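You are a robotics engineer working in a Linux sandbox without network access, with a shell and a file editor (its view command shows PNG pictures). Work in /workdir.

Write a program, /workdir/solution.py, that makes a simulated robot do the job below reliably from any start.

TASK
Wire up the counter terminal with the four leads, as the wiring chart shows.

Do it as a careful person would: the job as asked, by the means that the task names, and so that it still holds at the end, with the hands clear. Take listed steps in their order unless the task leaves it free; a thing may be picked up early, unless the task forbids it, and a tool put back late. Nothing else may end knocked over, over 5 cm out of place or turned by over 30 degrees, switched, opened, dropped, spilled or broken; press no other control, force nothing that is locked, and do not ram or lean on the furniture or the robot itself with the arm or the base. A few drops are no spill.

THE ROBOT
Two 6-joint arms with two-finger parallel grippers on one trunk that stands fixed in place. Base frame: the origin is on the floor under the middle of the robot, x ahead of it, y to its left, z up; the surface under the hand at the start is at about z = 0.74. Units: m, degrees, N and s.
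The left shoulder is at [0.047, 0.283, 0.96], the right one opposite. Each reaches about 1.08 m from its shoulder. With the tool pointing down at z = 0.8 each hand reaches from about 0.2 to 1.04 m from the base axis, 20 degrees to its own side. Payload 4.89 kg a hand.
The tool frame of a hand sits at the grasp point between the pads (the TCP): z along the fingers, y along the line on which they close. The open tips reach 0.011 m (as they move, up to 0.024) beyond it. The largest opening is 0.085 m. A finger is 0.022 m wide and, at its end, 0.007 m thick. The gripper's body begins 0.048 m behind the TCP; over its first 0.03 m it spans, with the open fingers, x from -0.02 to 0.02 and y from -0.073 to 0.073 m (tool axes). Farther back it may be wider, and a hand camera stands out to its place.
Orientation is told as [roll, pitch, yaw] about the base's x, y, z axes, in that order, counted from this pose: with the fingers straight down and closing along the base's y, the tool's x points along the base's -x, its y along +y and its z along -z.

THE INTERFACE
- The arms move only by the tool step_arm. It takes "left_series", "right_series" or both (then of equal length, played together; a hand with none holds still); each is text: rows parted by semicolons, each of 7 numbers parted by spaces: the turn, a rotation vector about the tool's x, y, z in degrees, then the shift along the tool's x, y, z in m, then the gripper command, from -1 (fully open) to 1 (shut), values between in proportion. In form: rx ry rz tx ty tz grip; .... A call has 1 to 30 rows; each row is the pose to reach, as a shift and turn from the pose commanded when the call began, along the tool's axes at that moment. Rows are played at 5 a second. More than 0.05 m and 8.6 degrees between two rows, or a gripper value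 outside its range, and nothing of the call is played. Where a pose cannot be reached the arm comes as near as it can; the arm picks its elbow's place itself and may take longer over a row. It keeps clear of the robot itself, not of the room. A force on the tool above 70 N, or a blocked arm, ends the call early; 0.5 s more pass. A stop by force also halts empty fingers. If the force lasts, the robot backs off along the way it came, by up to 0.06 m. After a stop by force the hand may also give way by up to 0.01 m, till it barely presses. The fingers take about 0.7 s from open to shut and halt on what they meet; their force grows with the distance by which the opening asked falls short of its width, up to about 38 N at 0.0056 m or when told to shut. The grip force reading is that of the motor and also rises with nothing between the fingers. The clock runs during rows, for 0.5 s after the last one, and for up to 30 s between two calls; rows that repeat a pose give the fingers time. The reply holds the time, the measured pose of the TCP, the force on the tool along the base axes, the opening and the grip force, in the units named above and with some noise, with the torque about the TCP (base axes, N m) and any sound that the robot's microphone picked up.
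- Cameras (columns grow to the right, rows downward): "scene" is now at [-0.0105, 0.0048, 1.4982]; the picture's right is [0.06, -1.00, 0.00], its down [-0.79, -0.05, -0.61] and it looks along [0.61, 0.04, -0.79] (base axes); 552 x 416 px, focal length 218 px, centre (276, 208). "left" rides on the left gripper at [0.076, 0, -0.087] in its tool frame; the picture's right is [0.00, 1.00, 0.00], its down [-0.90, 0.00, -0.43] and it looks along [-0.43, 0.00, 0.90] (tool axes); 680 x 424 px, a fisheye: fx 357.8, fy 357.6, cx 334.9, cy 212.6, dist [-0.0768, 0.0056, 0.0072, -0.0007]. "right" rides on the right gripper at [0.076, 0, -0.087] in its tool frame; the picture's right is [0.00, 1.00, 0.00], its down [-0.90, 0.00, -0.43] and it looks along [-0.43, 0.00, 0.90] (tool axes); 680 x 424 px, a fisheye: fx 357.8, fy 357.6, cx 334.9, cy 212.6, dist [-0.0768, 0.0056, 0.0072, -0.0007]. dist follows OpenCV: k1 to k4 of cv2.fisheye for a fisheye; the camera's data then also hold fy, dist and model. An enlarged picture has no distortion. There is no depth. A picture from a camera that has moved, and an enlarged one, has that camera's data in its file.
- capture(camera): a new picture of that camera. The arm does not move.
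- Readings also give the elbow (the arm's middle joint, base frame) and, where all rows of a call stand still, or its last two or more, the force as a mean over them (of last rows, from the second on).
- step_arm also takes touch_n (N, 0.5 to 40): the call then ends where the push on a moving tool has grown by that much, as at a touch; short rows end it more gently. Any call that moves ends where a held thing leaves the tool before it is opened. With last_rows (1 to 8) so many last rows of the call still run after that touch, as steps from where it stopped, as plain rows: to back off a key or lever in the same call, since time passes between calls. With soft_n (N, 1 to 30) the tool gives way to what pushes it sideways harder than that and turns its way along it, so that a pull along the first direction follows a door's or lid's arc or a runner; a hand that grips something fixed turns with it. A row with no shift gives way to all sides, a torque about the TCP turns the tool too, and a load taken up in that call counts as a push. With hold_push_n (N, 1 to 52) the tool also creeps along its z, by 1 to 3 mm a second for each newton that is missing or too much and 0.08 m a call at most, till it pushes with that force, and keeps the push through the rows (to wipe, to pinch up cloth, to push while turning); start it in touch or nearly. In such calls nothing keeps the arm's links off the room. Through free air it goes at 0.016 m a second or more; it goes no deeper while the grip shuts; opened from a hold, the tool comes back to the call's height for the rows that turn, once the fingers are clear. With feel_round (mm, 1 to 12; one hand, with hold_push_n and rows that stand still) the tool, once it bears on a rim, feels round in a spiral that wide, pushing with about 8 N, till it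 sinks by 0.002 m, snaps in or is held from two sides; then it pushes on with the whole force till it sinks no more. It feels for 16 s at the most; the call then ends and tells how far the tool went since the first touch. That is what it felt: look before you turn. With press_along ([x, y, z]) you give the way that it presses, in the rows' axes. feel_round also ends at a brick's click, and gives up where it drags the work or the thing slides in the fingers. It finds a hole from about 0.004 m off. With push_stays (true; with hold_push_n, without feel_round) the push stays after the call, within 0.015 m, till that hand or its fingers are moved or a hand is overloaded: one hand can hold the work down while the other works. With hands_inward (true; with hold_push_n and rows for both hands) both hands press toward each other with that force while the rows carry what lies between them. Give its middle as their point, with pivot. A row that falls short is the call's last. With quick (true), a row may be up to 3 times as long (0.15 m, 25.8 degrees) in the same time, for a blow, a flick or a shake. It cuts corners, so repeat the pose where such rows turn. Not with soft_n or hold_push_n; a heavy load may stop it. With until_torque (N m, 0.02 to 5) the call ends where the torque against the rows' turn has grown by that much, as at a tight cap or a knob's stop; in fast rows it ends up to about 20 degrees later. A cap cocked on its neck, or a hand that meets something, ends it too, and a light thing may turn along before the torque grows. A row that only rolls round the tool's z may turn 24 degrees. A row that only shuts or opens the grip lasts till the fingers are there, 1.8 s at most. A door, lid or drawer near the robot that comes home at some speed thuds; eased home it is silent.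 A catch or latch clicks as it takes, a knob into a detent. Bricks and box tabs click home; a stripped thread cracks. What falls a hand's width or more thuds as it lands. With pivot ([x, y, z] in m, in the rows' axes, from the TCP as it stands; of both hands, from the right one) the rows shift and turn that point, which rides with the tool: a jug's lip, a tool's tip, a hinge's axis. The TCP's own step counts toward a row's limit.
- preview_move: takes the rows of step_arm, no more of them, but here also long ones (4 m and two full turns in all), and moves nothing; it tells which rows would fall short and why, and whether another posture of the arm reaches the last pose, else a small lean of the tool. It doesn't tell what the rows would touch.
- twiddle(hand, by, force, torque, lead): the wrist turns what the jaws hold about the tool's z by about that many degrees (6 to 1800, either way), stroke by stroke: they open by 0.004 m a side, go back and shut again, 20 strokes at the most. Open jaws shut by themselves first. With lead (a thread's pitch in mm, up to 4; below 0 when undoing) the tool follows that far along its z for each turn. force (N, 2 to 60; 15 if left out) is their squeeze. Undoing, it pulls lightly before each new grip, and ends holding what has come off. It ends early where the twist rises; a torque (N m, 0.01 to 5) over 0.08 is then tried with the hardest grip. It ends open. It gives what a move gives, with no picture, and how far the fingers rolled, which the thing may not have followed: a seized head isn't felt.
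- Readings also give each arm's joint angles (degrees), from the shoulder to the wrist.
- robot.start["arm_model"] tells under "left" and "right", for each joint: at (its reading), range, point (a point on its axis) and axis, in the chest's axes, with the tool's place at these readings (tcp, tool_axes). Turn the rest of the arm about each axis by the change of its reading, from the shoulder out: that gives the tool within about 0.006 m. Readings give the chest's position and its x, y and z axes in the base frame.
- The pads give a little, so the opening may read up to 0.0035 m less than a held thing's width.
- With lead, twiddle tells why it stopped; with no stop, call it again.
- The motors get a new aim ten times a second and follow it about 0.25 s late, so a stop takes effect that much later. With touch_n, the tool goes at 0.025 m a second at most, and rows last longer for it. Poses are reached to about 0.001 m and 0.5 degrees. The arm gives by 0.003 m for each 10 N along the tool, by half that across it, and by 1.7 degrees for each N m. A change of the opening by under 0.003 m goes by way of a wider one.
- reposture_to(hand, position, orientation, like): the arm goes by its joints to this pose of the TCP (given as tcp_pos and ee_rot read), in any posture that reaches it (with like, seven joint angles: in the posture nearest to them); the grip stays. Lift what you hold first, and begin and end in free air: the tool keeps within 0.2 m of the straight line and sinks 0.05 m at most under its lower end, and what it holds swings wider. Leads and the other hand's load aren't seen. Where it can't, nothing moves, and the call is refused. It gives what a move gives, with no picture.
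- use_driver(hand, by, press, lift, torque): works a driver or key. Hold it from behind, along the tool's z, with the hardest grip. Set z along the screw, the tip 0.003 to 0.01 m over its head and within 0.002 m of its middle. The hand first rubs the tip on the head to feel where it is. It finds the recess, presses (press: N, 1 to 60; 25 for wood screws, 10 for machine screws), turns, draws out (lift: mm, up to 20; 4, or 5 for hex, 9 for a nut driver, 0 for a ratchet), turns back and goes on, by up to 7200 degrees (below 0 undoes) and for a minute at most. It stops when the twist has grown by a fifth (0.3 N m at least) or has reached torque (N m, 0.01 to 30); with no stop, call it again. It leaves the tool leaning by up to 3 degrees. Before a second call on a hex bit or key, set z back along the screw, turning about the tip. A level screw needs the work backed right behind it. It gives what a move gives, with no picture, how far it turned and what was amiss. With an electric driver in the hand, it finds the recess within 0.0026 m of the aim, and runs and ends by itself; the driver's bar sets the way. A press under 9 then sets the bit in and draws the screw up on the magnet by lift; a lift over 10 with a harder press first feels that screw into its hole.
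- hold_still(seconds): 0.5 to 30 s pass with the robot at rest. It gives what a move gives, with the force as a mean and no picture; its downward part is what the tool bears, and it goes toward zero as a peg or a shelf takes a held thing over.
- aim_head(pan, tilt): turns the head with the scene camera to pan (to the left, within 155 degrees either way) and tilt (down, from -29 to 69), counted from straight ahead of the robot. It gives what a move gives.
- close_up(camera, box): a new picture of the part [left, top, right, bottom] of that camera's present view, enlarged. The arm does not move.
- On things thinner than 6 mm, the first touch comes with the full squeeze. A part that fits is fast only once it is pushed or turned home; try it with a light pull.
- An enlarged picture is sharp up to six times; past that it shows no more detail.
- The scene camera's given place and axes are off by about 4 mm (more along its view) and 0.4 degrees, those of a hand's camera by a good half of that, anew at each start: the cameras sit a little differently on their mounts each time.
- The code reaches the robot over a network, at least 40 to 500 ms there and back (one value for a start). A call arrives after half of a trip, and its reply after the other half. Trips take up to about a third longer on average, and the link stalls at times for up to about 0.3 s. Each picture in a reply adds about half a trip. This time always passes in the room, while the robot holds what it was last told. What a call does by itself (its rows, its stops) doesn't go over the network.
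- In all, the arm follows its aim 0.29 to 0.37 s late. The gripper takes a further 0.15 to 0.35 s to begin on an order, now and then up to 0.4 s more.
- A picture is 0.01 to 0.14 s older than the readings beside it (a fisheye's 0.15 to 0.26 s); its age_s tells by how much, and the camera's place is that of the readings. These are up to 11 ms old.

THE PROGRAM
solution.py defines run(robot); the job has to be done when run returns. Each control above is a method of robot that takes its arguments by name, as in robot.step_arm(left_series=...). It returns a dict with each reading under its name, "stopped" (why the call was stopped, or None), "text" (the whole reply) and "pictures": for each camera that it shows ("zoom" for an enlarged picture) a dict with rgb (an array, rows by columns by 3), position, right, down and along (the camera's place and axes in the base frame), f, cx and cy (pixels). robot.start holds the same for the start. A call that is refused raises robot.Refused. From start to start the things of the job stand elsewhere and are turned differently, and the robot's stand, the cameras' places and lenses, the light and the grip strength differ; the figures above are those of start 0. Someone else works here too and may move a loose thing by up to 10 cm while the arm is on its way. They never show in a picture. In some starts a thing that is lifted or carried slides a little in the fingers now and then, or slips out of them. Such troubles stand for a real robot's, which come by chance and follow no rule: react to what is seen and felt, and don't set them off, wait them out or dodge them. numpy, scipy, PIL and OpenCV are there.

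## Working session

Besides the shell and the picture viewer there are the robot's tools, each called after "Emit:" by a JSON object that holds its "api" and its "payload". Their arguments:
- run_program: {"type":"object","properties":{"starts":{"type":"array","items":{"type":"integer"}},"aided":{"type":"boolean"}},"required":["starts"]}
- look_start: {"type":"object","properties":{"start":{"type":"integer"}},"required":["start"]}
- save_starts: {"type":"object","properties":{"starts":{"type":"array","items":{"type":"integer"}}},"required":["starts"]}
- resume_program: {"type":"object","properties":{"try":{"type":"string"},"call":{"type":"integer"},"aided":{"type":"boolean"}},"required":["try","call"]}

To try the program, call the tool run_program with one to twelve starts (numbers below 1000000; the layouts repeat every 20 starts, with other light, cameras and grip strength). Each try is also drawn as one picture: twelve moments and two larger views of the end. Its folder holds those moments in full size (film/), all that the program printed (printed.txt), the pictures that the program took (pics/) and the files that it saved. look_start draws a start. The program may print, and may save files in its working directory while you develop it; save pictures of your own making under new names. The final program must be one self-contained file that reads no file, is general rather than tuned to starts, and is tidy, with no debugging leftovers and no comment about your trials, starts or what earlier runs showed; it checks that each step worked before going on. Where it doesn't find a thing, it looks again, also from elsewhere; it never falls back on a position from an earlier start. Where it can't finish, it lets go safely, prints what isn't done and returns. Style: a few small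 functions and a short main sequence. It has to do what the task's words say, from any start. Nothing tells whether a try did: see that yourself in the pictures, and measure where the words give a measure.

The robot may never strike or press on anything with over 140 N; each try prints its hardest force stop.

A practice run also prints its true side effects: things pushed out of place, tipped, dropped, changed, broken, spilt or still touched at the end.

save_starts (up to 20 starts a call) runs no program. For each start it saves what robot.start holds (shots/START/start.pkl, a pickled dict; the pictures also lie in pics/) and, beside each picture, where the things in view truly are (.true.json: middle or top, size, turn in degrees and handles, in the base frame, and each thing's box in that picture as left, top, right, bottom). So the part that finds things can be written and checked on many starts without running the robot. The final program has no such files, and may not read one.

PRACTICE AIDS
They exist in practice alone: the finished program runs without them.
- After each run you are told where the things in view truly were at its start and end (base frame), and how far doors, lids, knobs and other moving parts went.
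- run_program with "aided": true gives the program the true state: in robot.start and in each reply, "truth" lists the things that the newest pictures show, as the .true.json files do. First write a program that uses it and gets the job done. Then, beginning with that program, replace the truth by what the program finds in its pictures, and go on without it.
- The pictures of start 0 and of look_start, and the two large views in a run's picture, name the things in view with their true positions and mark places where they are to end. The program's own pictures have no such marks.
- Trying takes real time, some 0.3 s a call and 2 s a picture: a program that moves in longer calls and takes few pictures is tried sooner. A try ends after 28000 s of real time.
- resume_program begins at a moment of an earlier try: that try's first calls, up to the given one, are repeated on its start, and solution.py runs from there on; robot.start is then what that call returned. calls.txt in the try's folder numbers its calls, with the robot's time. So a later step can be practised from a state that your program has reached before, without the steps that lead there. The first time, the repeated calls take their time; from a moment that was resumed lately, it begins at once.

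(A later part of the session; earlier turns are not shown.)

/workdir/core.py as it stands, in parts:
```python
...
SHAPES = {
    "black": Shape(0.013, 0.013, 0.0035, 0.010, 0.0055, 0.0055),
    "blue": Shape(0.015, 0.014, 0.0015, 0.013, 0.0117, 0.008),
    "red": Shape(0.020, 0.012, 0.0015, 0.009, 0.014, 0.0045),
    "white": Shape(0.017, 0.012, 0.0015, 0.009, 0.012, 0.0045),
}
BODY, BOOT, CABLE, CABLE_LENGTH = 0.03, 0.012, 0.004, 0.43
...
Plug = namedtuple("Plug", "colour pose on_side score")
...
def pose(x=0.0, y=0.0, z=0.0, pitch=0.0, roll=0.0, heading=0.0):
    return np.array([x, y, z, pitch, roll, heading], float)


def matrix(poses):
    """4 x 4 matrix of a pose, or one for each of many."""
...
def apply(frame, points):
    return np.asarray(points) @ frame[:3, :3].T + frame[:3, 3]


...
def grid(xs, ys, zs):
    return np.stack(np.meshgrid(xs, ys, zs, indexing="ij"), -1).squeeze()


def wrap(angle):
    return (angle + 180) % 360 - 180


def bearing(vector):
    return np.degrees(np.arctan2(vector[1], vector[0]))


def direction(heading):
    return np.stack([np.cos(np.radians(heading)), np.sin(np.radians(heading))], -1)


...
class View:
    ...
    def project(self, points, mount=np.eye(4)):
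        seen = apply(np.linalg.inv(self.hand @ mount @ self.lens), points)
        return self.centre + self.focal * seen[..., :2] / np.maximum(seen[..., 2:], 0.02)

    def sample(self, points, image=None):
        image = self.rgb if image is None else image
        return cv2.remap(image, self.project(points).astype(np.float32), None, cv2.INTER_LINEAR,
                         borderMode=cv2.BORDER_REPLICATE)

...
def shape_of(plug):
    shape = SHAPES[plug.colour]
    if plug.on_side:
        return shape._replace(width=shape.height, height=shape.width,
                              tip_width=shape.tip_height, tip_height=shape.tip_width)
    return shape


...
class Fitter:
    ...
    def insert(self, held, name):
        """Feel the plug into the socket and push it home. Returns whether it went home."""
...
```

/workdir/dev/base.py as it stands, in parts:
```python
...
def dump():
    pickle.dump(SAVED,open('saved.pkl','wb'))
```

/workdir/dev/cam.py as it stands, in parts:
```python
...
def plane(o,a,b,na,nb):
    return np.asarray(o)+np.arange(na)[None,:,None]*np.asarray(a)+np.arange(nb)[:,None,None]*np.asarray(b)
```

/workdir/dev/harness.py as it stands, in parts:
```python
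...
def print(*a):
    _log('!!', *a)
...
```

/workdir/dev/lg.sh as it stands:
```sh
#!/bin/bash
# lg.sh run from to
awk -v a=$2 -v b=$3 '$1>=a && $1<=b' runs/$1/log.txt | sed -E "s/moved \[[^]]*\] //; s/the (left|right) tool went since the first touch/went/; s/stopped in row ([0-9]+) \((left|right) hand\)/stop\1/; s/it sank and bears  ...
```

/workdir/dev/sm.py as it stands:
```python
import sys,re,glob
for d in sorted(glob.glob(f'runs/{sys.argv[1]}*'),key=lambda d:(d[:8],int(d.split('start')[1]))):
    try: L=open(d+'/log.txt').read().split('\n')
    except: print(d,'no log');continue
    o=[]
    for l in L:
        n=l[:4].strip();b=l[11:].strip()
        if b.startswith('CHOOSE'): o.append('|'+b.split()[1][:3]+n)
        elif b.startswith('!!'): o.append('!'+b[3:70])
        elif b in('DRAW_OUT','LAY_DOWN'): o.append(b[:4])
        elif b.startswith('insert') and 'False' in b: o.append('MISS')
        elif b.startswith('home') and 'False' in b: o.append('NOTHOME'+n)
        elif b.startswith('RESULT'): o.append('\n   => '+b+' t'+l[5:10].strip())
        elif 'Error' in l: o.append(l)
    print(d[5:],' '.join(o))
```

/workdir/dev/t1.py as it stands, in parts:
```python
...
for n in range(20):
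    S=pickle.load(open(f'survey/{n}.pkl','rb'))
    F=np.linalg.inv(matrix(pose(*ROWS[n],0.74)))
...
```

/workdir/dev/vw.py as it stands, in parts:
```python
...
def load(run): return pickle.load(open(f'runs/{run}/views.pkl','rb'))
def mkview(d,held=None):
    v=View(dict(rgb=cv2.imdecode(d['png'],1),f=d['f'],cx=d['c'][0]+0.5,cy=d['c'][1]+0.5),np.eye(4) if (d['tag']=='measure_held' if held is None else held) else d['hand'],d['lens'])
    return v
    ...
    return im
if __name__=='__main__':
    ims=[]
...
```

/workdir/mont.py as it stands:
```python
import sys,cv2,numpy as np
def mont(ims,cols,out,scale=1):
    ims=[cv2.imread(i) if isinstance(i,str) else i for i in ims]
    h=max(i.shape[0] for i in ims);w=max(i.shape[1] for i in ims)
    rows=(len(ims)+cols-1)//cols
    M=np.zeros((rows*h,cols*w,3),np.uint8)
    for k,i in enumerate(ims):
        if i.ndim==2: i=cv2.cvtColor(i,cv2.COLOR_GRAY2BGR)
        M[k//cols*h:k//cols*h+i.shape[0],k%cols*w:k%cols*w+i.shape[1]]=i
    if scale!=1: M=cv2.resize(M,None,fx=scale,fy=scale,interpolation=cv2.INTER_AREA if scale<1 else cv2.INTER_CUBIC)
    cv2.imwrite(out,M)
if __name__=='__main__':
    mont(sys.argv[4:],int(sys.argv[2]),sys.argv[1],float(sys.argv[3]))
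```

View /workdir/v/a.png

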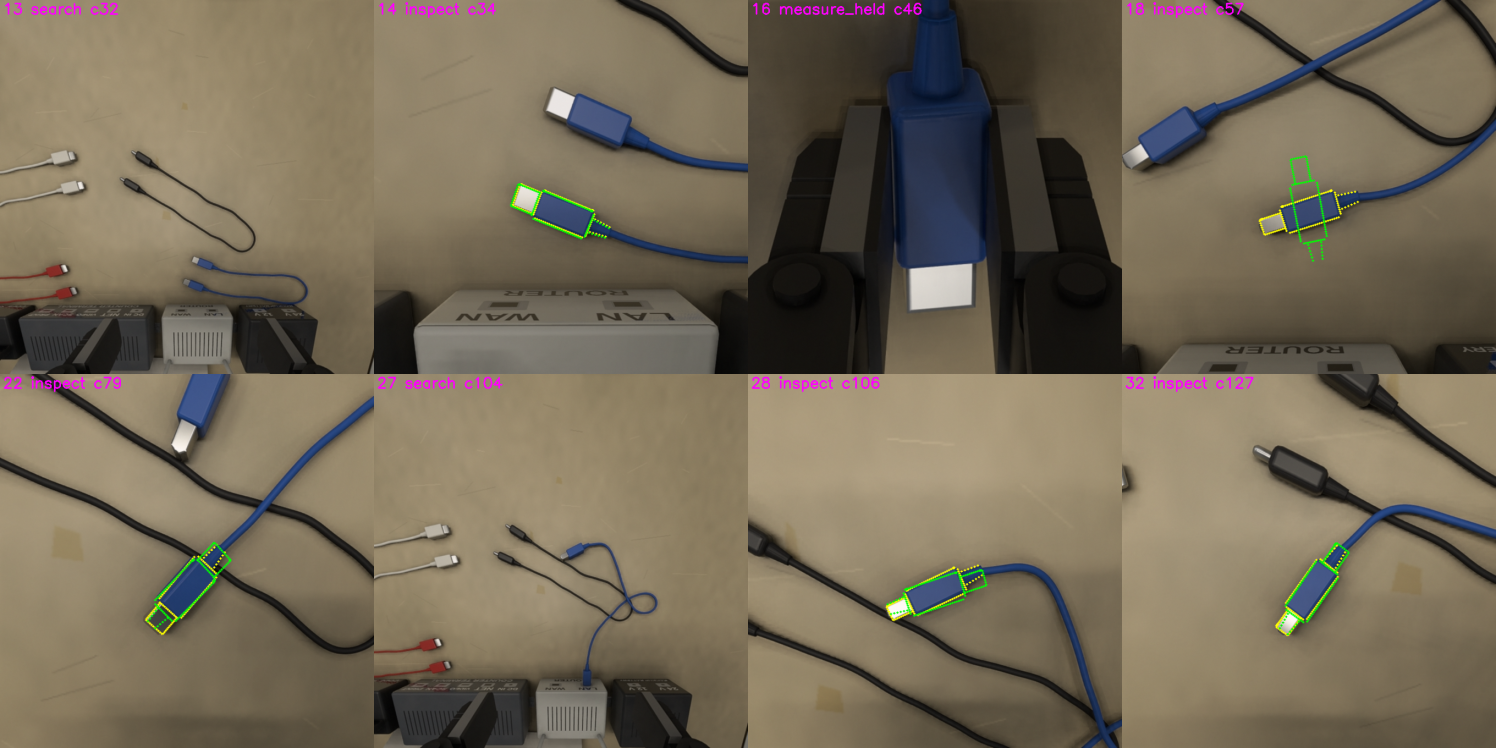

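```bash
cd /workdir && dev/lg.sh 012_start10 32 35; sed -n '33,34p' runs/012_start10/calls.txt | cut -c1-200; dev/lg.sh 012_start2 328 346 130| grep -v "fit \|search"; dev/lg.sh 012_start2 116 145 150| grep -v "search"; python3 - <<'E'
import sys;sys.path.insert(0,'.')
from dev.vw import *
ims=[]
for r,calls in (('012_start0',[178,206]),('012_start2',[87,116,118,383,385]),('012_start3',[106,362,364]),('012_start6',[205,413])):
    V=load(r)
    for c in calls: ims.append(pic(V,min(range(len(V)),key=lambda i:abs(V[i]['call']-c)),False))
mont(ims,4,'v/a.png',0.6)
E
```

```text
 32 66 search 13 [(blue, [-59 116 7 -110], 0.99), (blue, [-11 98 7 -100], 0.93), (black, [-233 39 6.5 -80], 0.96), (black, [-281 31 6.5 -80], 0.94)]
 32 66 CHOOSE blue [-11 98 7 0 0 -100] router LAN {blue: 0, black: 0}
 33 70 !! the left hand fell short of its goal
 33 70 RECOVER
 33 70 ended at [-2.6 112.2 171.5 8.4 -0.1 -0.2]
 35 72 search 14 [(blue, [-59 115 7 -110], 0.99), (blue, [-11 98 7 -100], 0.93), (black, [-233 39 6.5 -80], 0.96), (black, [-281 31 6.5 -80], 0.93)]
 35 72 CHOOSE blue [-11 98 7 0 0 -100] router LAN {blue: 1, black: 0}
33 69.7 s step_arm
34 72.2 s step_arm
 328 623 CHOOSE blue [-16 243 7 0 0 0] router LAN {blue: 1, black: 0}
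 331 626 grasp 2 ([-27.6 236.5 31.9 -30 0 -4.4], 0.023, 3.2)
 340 641 shut 0.015 [-29.1 237 31.5 -30.2 0 -4.3]
 342 643 . [] [-5.4, -0.9, -23.8] [-30 237 60.5] 0.0152
 342 643 !! the left hand fell short of its goal
 342 643 RECOVER
 343 647 . [heard: pop] [-0.1, 0.2, 0] [-108.5 237.8 69.5] 0.0152
 343 647 !! the left hand fell short of its goal
 345 650 ended at [-128.5 239.3 104.1 -30.2 0 -4.3]
 116 210 CHOOSE black [-204 308 6.5 0 0 -160] terminal DC IN {blue: 0, black: 0}
 118 213 fit inspect [32] black [-203 308.6 6.2 0 0 -168.9] sc 1.06 err [0.1 0.6 -3.3 -15 0 -1] h25
 119 213 grasp 98 ([-193.5 310.5 27.2 -20 0 -168.9], 0.021, 0.0)
 126 226 fit pick [33] black [-205.9 307.6 4.9 5.2 0 -167.9] sc 1.25 err [-2.8 -0.4 -4.6 -9.8 0 0.1] h25
 126 226 fit pick [32, 33] black [-203.1 308.3 6.6 1.1 -0.4 -167.8] sc 1.07 err [-0 0.3 -2.9 -13.9 -0.4 0.2] h25
 129 232 shut 0.0132 [-193.6 309.3 27.2 -20.1 0.1 -168.8]
 130 232 fit measure_held [34] black [2.8 -0.2 -23.4 21.5 0 0] sc 0.77 err [-0.1 0.4 -3.5 -12.6 0.1 0.1] h25 prior [-1 0.6 -2.7 -12.9 0.1 0.1]
 131 234 picked [1.8 -0 -22.7 21.2 -0 0] w 0.0132 26.6
 134 241 fit measure_held [35] black [2.2 0.7 -21.8 24.2 -0 0] sc 1.15 err [-0.5 1 -1.5 -7.3 0.1 0.8] h21 prior [-0.9 0.3 -2.4 -10.3 0.1 0.8]
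 139 250 . [stop11: touch] [0.2, 0.0, 0.5] [-33.6 87.6 61] 0.0132
 140 259 . [went: [0.0049, 0.0007, 0.0035], stop3: sank] [-2.8, 0.1, 0.5] [-26.3 88.6 64.6] 0.013
 141 261 insert terminal DC IN False [-30.5 0.1 5 7.3 -1.2 -0.7]
 143 264 fit measure_held [36] black [2.5 0.8 -21.3 23.9 -0 0] sc 1.23 err [-0.4 0.6 -1.8 -6.2 0.2 -0.6] h21 prior [-1 -0.2 -3.2 -8.9 0.2 -0.6]
```

View /workdir/v/a.png

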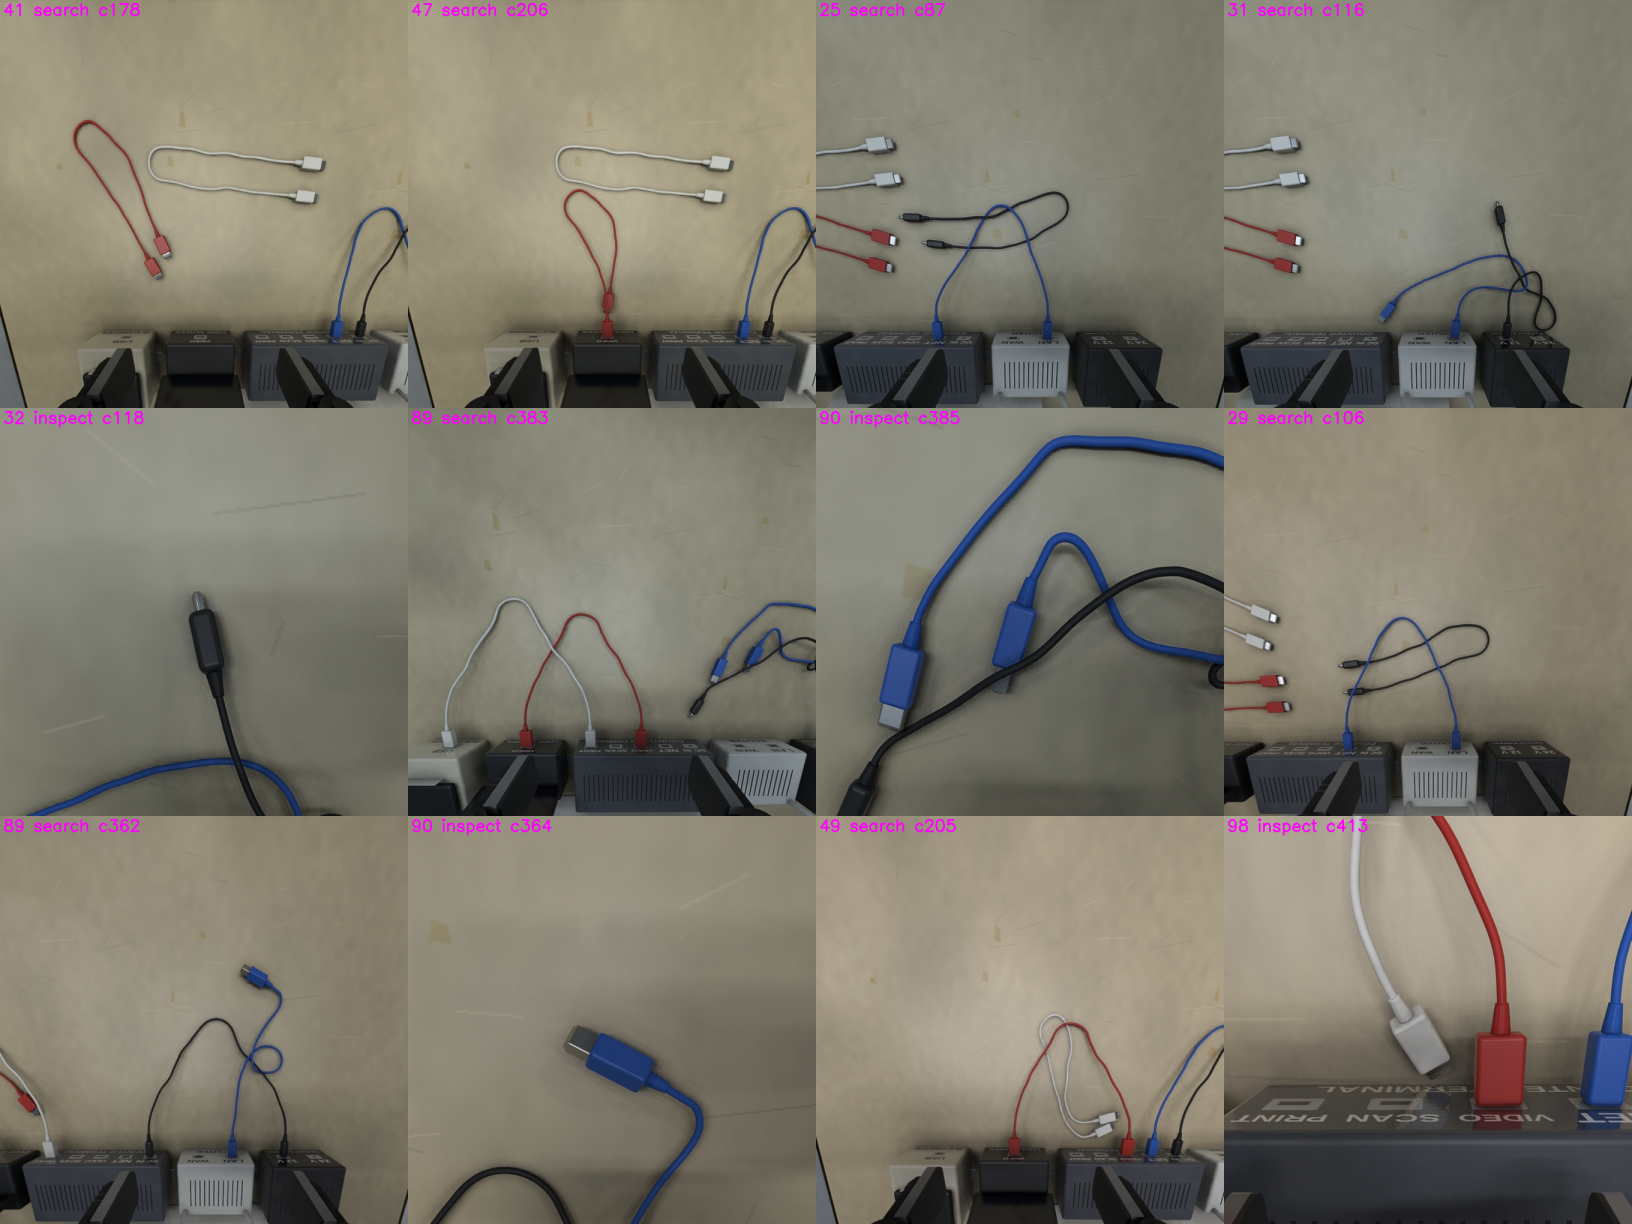

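```bash
cd /workdir
python3 - <<'E'
import sys;sys.path.insert(0,'.')
from dev.vw import *
from dev.cam import *
from dev.rows import ROWS
ims=[]
for n in range(20):
    S=pickle.load(open(f'survey/{n}.pkl','rb'))
    ox,oy=ROWS[n]
    P=plane([ox+0.02,oy+0.68,0.742],[0,-0.0034,0],[-0.0034,0,0],400,170)
    k=[k for k in S if k.startswith('top') and 'z' not in k]
    a,b=(sample(S['top_'+h] if 'top_'+h in S else S['topz_'+h],P) for h in('left','right'))
    im=np.ascontiguousarray(np.where((P[...,1]>0)[...,None],a,b)[...,::-1])
    for x in(0.06,0.26):cv2.line(im,(0,int((x+.02)/.0034)),(12,int((x+.02)/.0034)),(0,255,0))
    cv2.putText(im,str(n),(3,160),0,0.6,(0,255,255),2);ims.append(im)
print(S.keys())
mont(ims,4,'v/a.png',1.1)
for n in (3,10,15):
    s=pickle.load(open(f'shots/{n}/start.pkl','rb'));print(s['chest position'])
print(s['arm_model']['left'])
E
```

```text
dict_keys(['top_left', 'topz_left', 'chart', 'w_left0', 'z_left0', 'w_left1', 'z_left1', 'w_left2', 'z_left2', 'w_left3', 'z_left3', 'top_right', 'topz_right', 'w_right0', 'z_right0', 'w_right1', 'z_right1', 'w_right2', 'z_right2', 'w_right3', 'z_right3'])
[-0.0001, 0.0, 0.96]
[0.0001, -0.0001, 0.9599]
[-0.0001, -0.0, 0.9599]
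{'at': [1.64, 0.55, 0.0, 101.72, 102.27, 90.0, 1.63], 'range': [[-170.0, 170.0], [-95.0, 112.0], [0.0, 0.0], [2.0, 164.0], [-66.0, 273.0], [-170.0, 170.0], [-175.0, 175.0]], 'point': [[0.06, 0.42, 0.0], [0.0561, 0.2821, 0.0], [0.0561, 0.2821, 0.0], [0.0639, 0.4129, 0.425], [0.4468, 0.4019, 0.3417], [0.4432, 0.275, 0.3417], [0.5431, 0.2721, 0.2417]], 'axis': [[0.0, 0.0, -1.0], [0.0286, 0.9996, 0.0], [0.0, 0.0, 0.0], [0.0286, 0.9996, 0.0], [-0.0286, -0.9996, 0.0], [0.9996, -0.0286, 0.0], [0.0, 0.0001, 1.0]], 'slides': [False, False, False, False, False, False, False], 'tcp': [0.5431, 0.2721, 0.0996], 'tool_axes': [[-1.0, 0.0001, 0.0], [0.0001, 1.0, -0.0001], [0.0, -0.0001, -1.0]]}
```

View /workdir/v/a.png

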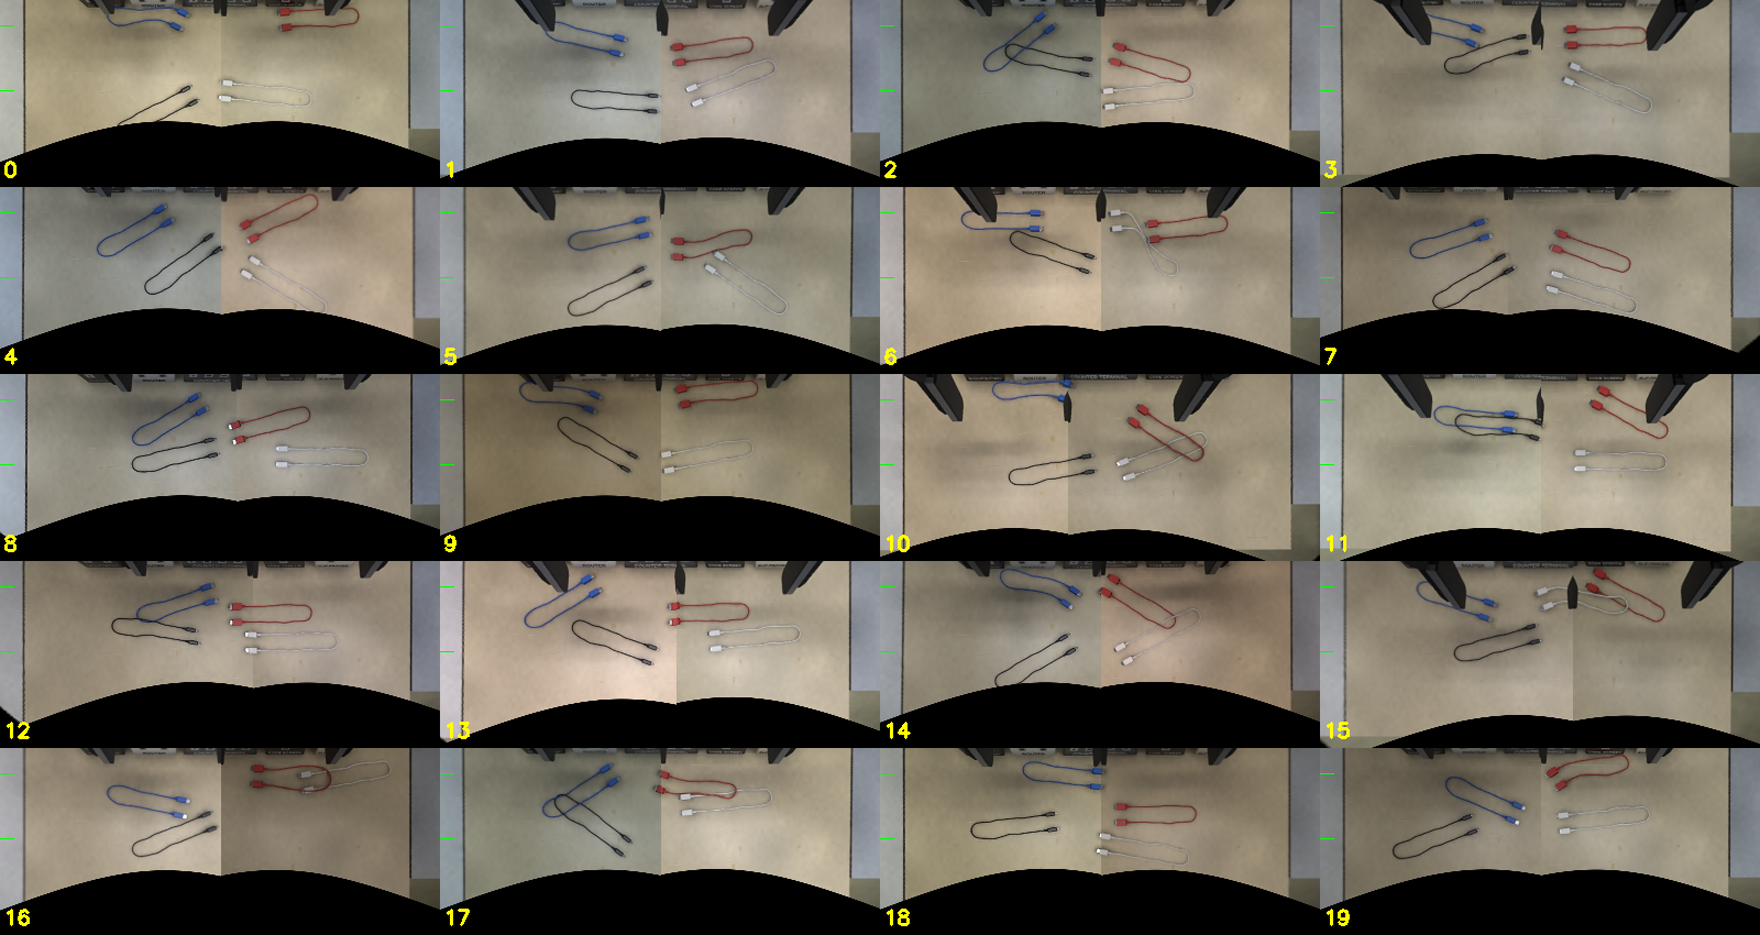

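```bash
cd /workdir && cat > dev/mkset.py <<'E'
from dev.vw import *
import glob
out={'pick':[], 'held':[]}
for r in sorted(sum([glob.glob(f'runs/{p}_*') for p in sys.argv[1:]],[])):
    V=load(r[5:])
    for i,d in enumerate(V):
        for f in d['fits']:
            if f['true'] is None or f['out'][2]: continue
            e=f['plug'][1]-f['true']
            if abs(wrap(e[5]))>20 or np.linalg.norm(e[:3])>0.015: continue
            if d['tag']=='pick' and len(f['views'])==2: out['pick'].append((r[5:],i,[V[k] for k in f['views']],f))
            if d['tag']=='measure_held': out['held'].append((r[5:],i,[d],f))
print({k:len(v) for k,v in out.items()})
pickle.dump(out,open('dev/set.pkl','wb'))
E
python3 -m dev.mkset 011 012
python3 - <<'E'
import sys;sys.path.insert(0,'.')
from dev.vw import *
S=pickle.load(open('dev/set.pkl','rb'))['held'];ims=[]
for c in('white','black','blue'):
    L=[s for s in S if s[3]['plug'][0]==c and s[0]>'012']
    for s in L[::max(1,len(L)//(14 if c=='white' else 7))][:14 if c=='white' else 7]:
        ims.append(mkview(s[2][0]).rgb[30:620,170:510,::-1])
mont(ims,7,'v/a.png',0.6)
E
```

```text
{'pick': 97, 'held': 158}
```

View /workdir/v/a.png

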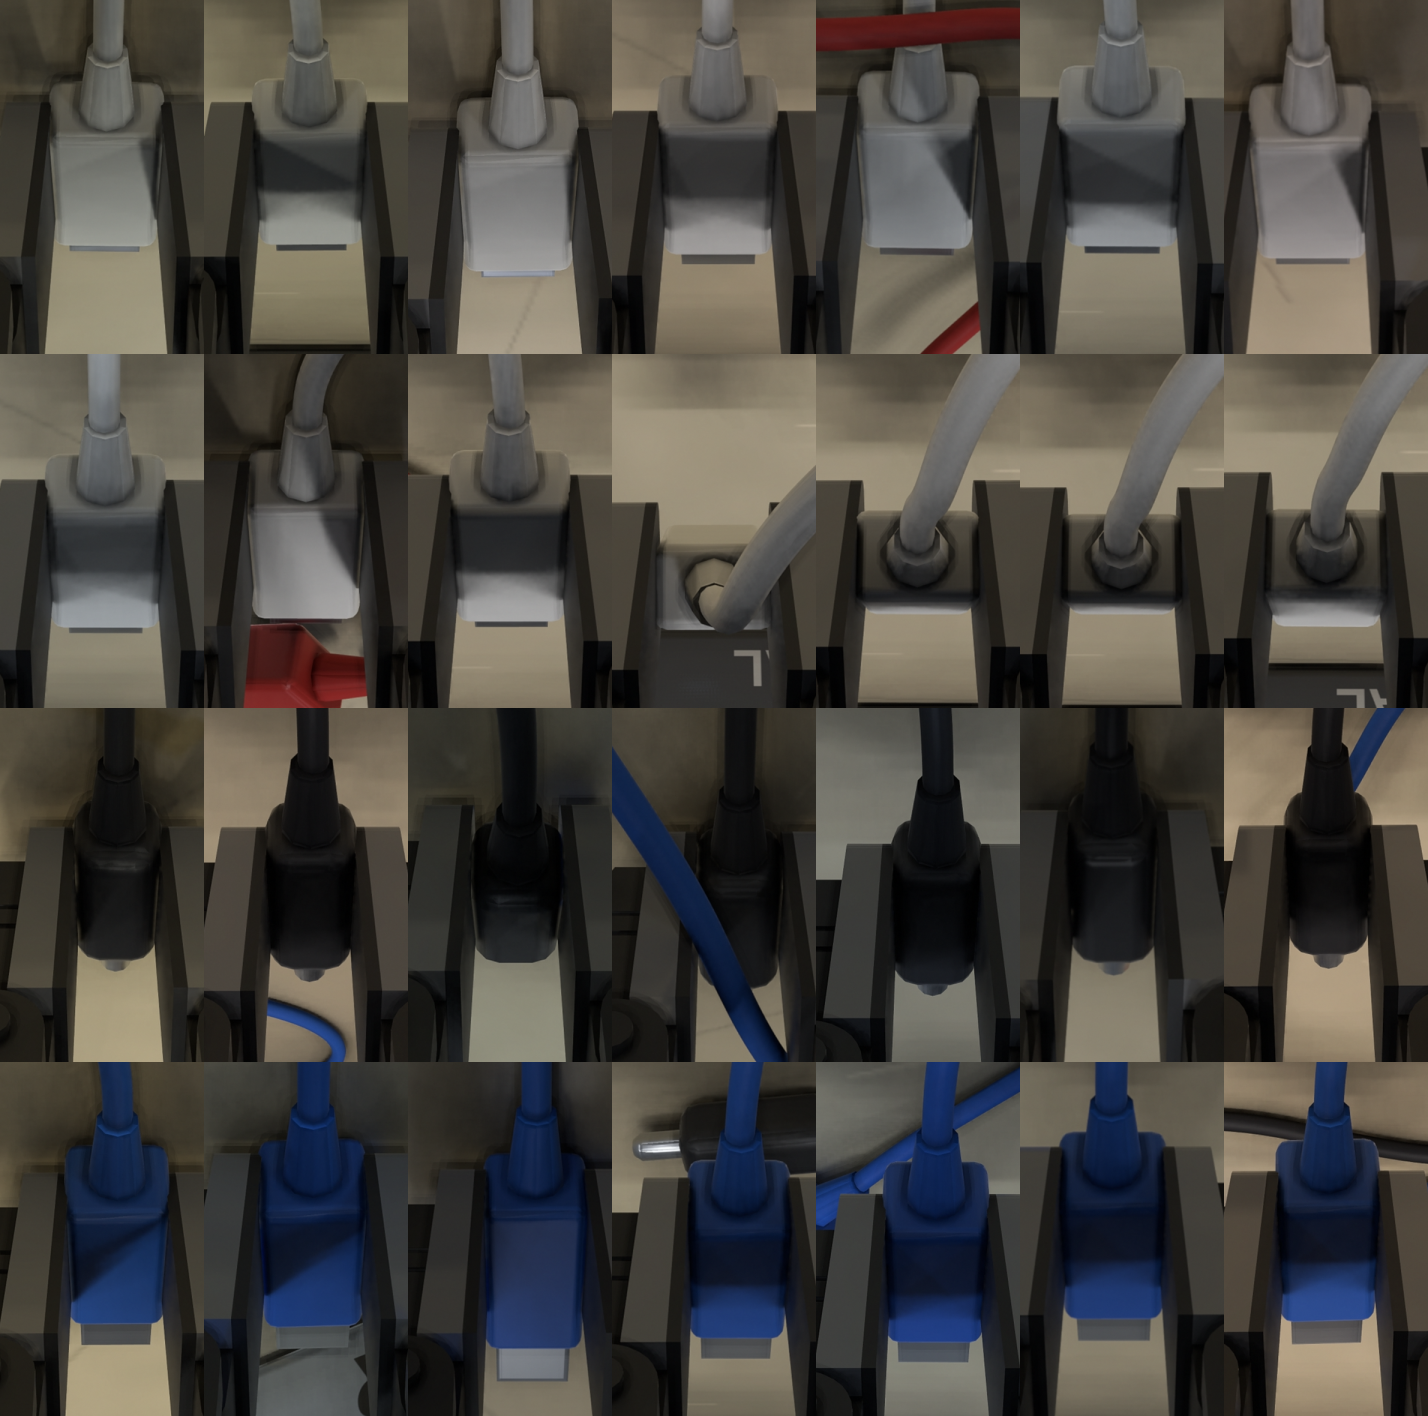

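```bash
cd /workdir && cat > dev/fit2.py <<'E'
from dev.vw import *
from scipy.spatial import ConvexHull
P=dict(s0=0.012,prior=0.003,r0=0.0039,r1=0.0027,inner=1,sides=0,top=0.0016,end=0.0002,boot=1,round=0,tipcut=0.001)
def solids(shape):
    """Signed distance function parts"""
    body=np.array([BODY,shape.width,shape.height])/2
    tip=np.array([shape.tip-P['tipcut'],shape.tip_width,shape.tip_height])/2
    return body,tip
def outline2(shape,eye):
    body,tip=solids(shape)
    axes=np.eye(3);points=[];normals=[]
    for middle,half,rounding in((0*axes[0],body,shape.rounding+P['round']),((body[0]+tip[0])*axes[0],tip,shape.rounding-0.001)):
        core_=half-rounding
        corners=middle+np.array(list(product((-1,1),repeat=3)))*core_
        ray=(middle-eye)/np.linalg.norm(middle-eye)
        u=np.cross(ray,axes[0]);u/=np.linalg.norm(u);w=np.cross(ray,u)
        ring=direction(np.arange(0,360,15))@[u,w]
        cloud=(corners[:,None]+rounding*ring).reshape(-1,3)
        flat=((cloud-eye)@np.array([u,w]).T)/((cloud-eye)@ray)[:,None]
        loop=cloud[ConvexHull(flat).vertices];loop=np.vstack([loop,loop[:1]])
        s=np.r_[0,np.cumsum(np.linalg.norm(np.cross(np.diff(loop,axis=0),ray),axis=1))]
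        t=np.arange(0,s[-1],0.0008)
        pts=np.stack([np.interp(t,s,c) for c in loop.T],1)
        n=np.cross(np.gradient(pts,axis=0),ray);n/=np.linalg.norm(n,axis=1,keepdims=True)
        points+=list(pts);normals+=list(n)
    sideways=np.cross(axes[0],eye)/np.hypot(*eye[1:])
    for share,side in product(np.linspace(0.1,0.95,10*P['boot']),(-1,1)):
        radius=P['r0']+(P['r1']-P['r0'])*share
        points.append(-(body[0]+share*BOOT)*axes[0]+side*radius*sideways);normals.append(side*sideways)
    up=np.cross(sideways,axes[0])
    for a in np.linspace(-0.7,0.7,6*P['boot']):
        points.append(-(body[0]+BOOT)*axes[0]+P['r1']*(np.cos(a)*up+np.sin(a)*sideways));normals.append(-axes[0])
    points,normals=np.array(points),np.array(normals)
    rays=(eye-points)/np.linalg.norm(eye-points,axis=1,keepdims=True)
    sight=points+0.0005*normals+np.arange(0,0.04,0.001)[:,None,None]*rays
    off_body=np.linalg.norm(np.maximum(np.abs(sight)-body+shape.rounding+P['round'],0),axis=-1)
    in_boot=(np.abs(sight[...,0]+body[0]+BOOT/2)<BOOT/2)&(np.linalg.norm(sight[...,1:],axis=-1)<0.003)
    visible=(off_body.min(0)>shape.rounding+P['round'])&~in_boot.any(0)
    points,normals=points[visible],normals[visible]
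    if P['inner'] and eye[0]<-0.05:
        y=np.arange(-body[1]+shape.rounding,body[1]-shape.rounding,0.0008)
        points=np.vstack([points,grid([-body[0]+0.3*shape.rounding],y,[body[2]-0.3*shape.rounding])]);normals=np.vstack([normals,np.tile([1.,0,0],(len(y),1))])
    return points,normals
def edges(view):
    mixing=np.array([[0.33,0.33,0.33],[-1.5,0,1.5],[1,-1,0]],np.float32)
    im=np.log(cv2.GaussianBlur(np.float32(view.rgb),(0,0),1.2)+12)@mixing.T
    gy,gx=np.gradient(im,axis=(0,1))
    J=np.stack([(gx*gx-gy*gy).sum(2),2*(gx*gy).sum(2)],-1)
    e=(gx*gx+gy*gy).sum(2)
    return J/(e+P['s0']**2+P.get('loc',0)*cv2.GaussianBlur(e,(0,0),4))[...,None]
def fit2(views,plug,spread,held=False):
    data=[]
    M=matrix(plug.pose)
    for v in views:
        p,n=outline2(shape_of(plug),apply(np.linalg.inv(M),v.eye))
        if held and not P['sides']:
            k=(np.abs(p[:,1])<shape_of(plug).width/2-0.0004)|(p[:,0]<-0.012);p,n=p[k],n[k]
        d=v.project(apply(M,p+0.001*n))-v.project(apply(M,p))
        data.append((v,edges(v),p,direction(2*bearing(d.T)),v.focal/np.linalg.norm(v.eye-plug.pose[:3])))
    def contrast(poses,blur):
        F=matrix(poses);tot=[]
        for v,E,p,n,scale in data:
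            B=cv2.GaussianBlur(E,(0,0),blur*scale)*max(1,blur*scale/2.5)
            tot.append((v.sample(p@F[:,:3,:3].mT+F[:,None,:3,3],B)*n).sum(-1).clip(0,1))
        return np.hstack(tot).mean(1)
    random=np.random.default_rng(0)
    steps=np.vstack([np.zeros(6),random.normal(size=(3000,6))])
    for gap in np.geomspace(P['top'],P['end'],8):
        score=contrast(plug.pose+steps*spread,gap)-P['prior']*(steps**2).sum(1)
        elite=steps[np.argsort(-score)[:40]]
        steps=np.vstack([elite[:5],random.multivariate_normal(elite[:10].mean(0),1.5*np.cov(elite.T),600)])
    best=plug.pose+steps[0]*spread
    return plug._replace(pose=best,score=contrast(best[None],0.0002)[0])
def tipz(p): return apply(matrix(pose(pitch=-20))@matrix(p),[0.025,0,0])
def ev(kind,fn,spread,pert,step=1,show=False):
    S=pickle.load(open('dev/set.pkl','rb'))[kind];r=np.random.default_rng(1);E=[];bad=[]
    for s in S[::step]:
        f=s[3];vs=[mkview(d) for d in s[2]];pl=Plug(*f['plug']);T=f['true']
        if kind=='held' and (abs((pl.pose-T)[3])>12 or s[2][0]['hand'][2,3]<0.045):continue
        pl=pl._replace(pose=pl.pose+r.uniform(-1,1,6)*pert)
        o=fn(vs,pl,spread);e=o.pose-T
        if kind=='held': e[:3]=tipz(o.pose)-tipz(T)
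        e[:3]*=1000;E.append(np.r_[e[[0,2,3,4]],o.score,list(SHAPES).index(pl.colour)])
        if abs(e[2])>2.5 or abs(e[3])>5:bad.append((s[0][4:],s[1],pl.colour[:3],E[-1][:5].round(1).tolist()))
    E=np.array(E)
    print(' | '.join('%s m%s s%s'%(c[:3],np.median(E[E[:,5]==k,1:3],0),E[E[:,5]==k,1:3].std(0)) for k,c in enumerate(SHAPES)),'bad',len(bad),'/',len(E),'sc %.2f'%E[:,4].min())
    if show:print(bad)
if __name__=='__main__':
    sp=pose(0.003,0.0003,0.003,pitch=6);pe=pose(0.004,0,0.003,8)
    ev('held',fit_plug,sp,pe)
    h=lambda *a:fit2(*a,held=True)
    for k,v in(('s0',0.012),('s0',0.006),('s0',0.025),('loc',1),('sides',1),('inner',0),('top',0.0007),('boot',2)):
        o=P.get(k,0);P[k]=v;print(k,v,end=': ');ev('held',h,sp,pe);P[k]=o
E
time python3 -m dev.fit2
```

```text
bla m[0.8 0.1] s[1.  2.3] | blu m[-1.2  6.4] s[1.3 3.9] | red m[-0.5  0.6] s[0.7 1.1] | whi m[-2.4  5.2] s[9.6 9.9] bad 30 / 75 sc 0.61
s0 0.012: bla m[-3.  -2.1] s[0.7 1. ] | blu m[-1.9 -0.3] s[0.4 0.5] | red m[-2.  -0.4] s[0.6 0.4] | whi m[-1.5 -0.5] s[3.  3.4] bad 26 / 75 sc 0.46
s0 0.006: bla m[-2.8 -2.2] s[0.7 1. ] | blu m[-1.8 -0.3] s[0.5 0.5] | red m[-1.9 -0.6] s[0.6 0.5] | whi m[-1.7 -0.7] s[0.7 0.4] bad 22 / 75 sc 0.47
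s0 0.025: bla m[-3. -2.] s[0.7 0.8] | blu m[-1.9 -0.3] s[0.4 0.5] | red m[-2.  -0.2] s[0.6 0.4] | whi m[-1.3  0.2] s[2.  0.7] bad 20 / 75 sc 0.42
loc 1: bla m[-2.7 -1.2] s[1.8 4.1] | blu m[-12.6  16.8] s[ 7.4 10.8] | red m[-1.5 -0. ] s[4.9 6.6] | whi m[-10.6  13.8] s[6.6 7.8] bad 40 / 75 sc 0.19
sides 1: bla m[-2.7 -1.7] s[0.5 0.8] | blu m[-2.  -0.4] s[0.5 0.5] | red m[-1.8 -0.4] s[0.6 0.4] | whi m[-1.6 -0.2] s[0.6 0.4] bad 16 / 75 sc 0.57
inner 0: bla m[-3.2 -2.8] s[0.6 0.7] | blu m[-2.1 -0.8] s[0.5 1.6] | red m[-1.7 -0.4] s[3.2 4.5] | whi m[-1.4 -0.3] s[3.  2.7] bad 25 / 75 sc 0.45
top 0.0007: bla m[-3.  -2.1] s[0.6 0.9] | blu m[-2.1 -0.4] s[0.4 0.5] | red m[-1.9 -0.4] s[0.6 0.3] | whi m[-1.4  0.4] s[0.7 0.5] bad 21 / 75 sc 0.46
boot 2: bla m[-2.7 -2.1] s[0.6 0.8] | blu m[-1.9 -0.6] s[0.5 0.5] | red m[-2.  -0.6] s[3.3 4.1] | whi m[-1.4 -0.7] s[3.  3.3] bad 21 / 75 sc 0.48
real	1m58.351s
user	1m57.196s
sys	0m1.576s
```

```bash
cd /workdir && cat > dev/fit3.py <<'E'
from dev.fit2 import *
import dev.fit2 as F
P.update(sides=1,top=0.001)
S=pickle.load(open('dev/set.pkl','rb'));ims=[]
for kind in('held','pick'):
  for c in SHAPES:
    s=[s for s in S[kind] if s[3]['plug'][0]==c and s[0]=='012_start5' and s[2][-1]['hand'][2,3]>0.045][0]
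    vs=[mkview(d) for d in s[2]];o=fit2(vs,Plug(*s[3]['plug']),pose(0.003,0.0003,0.003,pitch=6) if kind=='held' else pose(0.002,0.002,0.003,8,8,2))
    v=vs[-1];print(c,kind,(o.pose-s[3]['true'])*[1e3,1e3,1e3,1,1,1],round(float(o.score),2))
    cc=v.project(apply(matrix(o.pose),[-0.003,0,0]));h=250 if kind=='held' else 170;k=440/(2*h)
    v.rgb=cv2.warpAffine(v.rgb,np.array([[k,0,220-k*cc[0]],[0,k,220-k*cc[1]]]),(440,440),flags=cv2.INTER_CUBIC);v.focal*=k;v.centre=k*(v.centre-cc)+220
    im=np.uint8(255*(v.rgb[...,::-1]/255)**0.6).copy();M=matrix(o.pose)
    for u in v.project(apply(M,outline2(shape_of(o),apply(np.linalg.inv(M),v.eye))[0])):cv2.circle(im,(int(u[0]*16),int(u[1]*16)),16,(0,255,255),-1,cv2.LINE_AA,4)
    ims.append(im)
mont(ims,4,'v/a.png',0.9)
ev('pick',fit2,pose(0.002,0.002,0.003,8,8,2),pose(0.001,0.001,0.003,12,12,2),show=True)
E
python3 -m dev.fit3
```

```text
black held [ 4.9  0.1 -5.1 -2.3 -0.2  0. ] 0.69
blue held [ 3.4 -0.2 -3.4 -0.6  0.1 -0.1] 0.78
red held [ 3.3 -0.3 -3.5 -0.7  0.1 -0.1] 0.82
white held [ 2.7 -0.5 -2.9 -0.2  0.1  0.1] 0.63
black pick [ 0.2 -0.5 -0.5 -5.6 -1.6 -0.1] 0.76
blue pick [ 0.4 -0.8  0.3  0.9  0.9  0.1] 0.82
red pick [ 0.5  0.1 -0.7  0.2  0.3  0.6] 0.88
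white pick [ 0.2 -0.2 -0.9 -2.2 -0.1  0.1] 0.8
bla m[-0.6 -3.1] s[0.9 2.6] | blu m[-0.1  1. ] s[ 3.7 10.6] | red m[-0.4  0.1] s[0.9 0.5] | whi m[-0.1  0.1] s[1.3 4.9] bad 10 / 97 sc 0.52
[('start1', 25, 'bla', [1.6, 0.1, -5.0, 1.3, 0.8]), ('start2', 95, 'blu', [1.7, -10.9, -21.2, 2.6, 0.6]), ('start2', 103, 'blu', [0.1, -10.5, -3.3, 0.9, 0.7]), ('start2', 106, 'blu', [0.0, -6.5, -29.0, 4.2, 0.6]), ('start2', 109, 'blu', [0.0, -8.2, -37.8, 4.9, 0.6]), ('start2', 143, 'bla', [1.6, -2.5, 0.7, -5.9, 0.7]), ('start3', 91, 'blu', [0.9, -4.2, 7.7, 31.7, 0.7]), ('start3', 105, 'blu', [0.6, 3.1, -3.8, -18.9, 0.6]), ('start6', 33, 'bla', [-0.3, -1.7, -5.6, 0.4, 0.8]), ('start6', 99, 'whi', [-1.2, -5.5, -24.5, 1.0, 0.5])]
```

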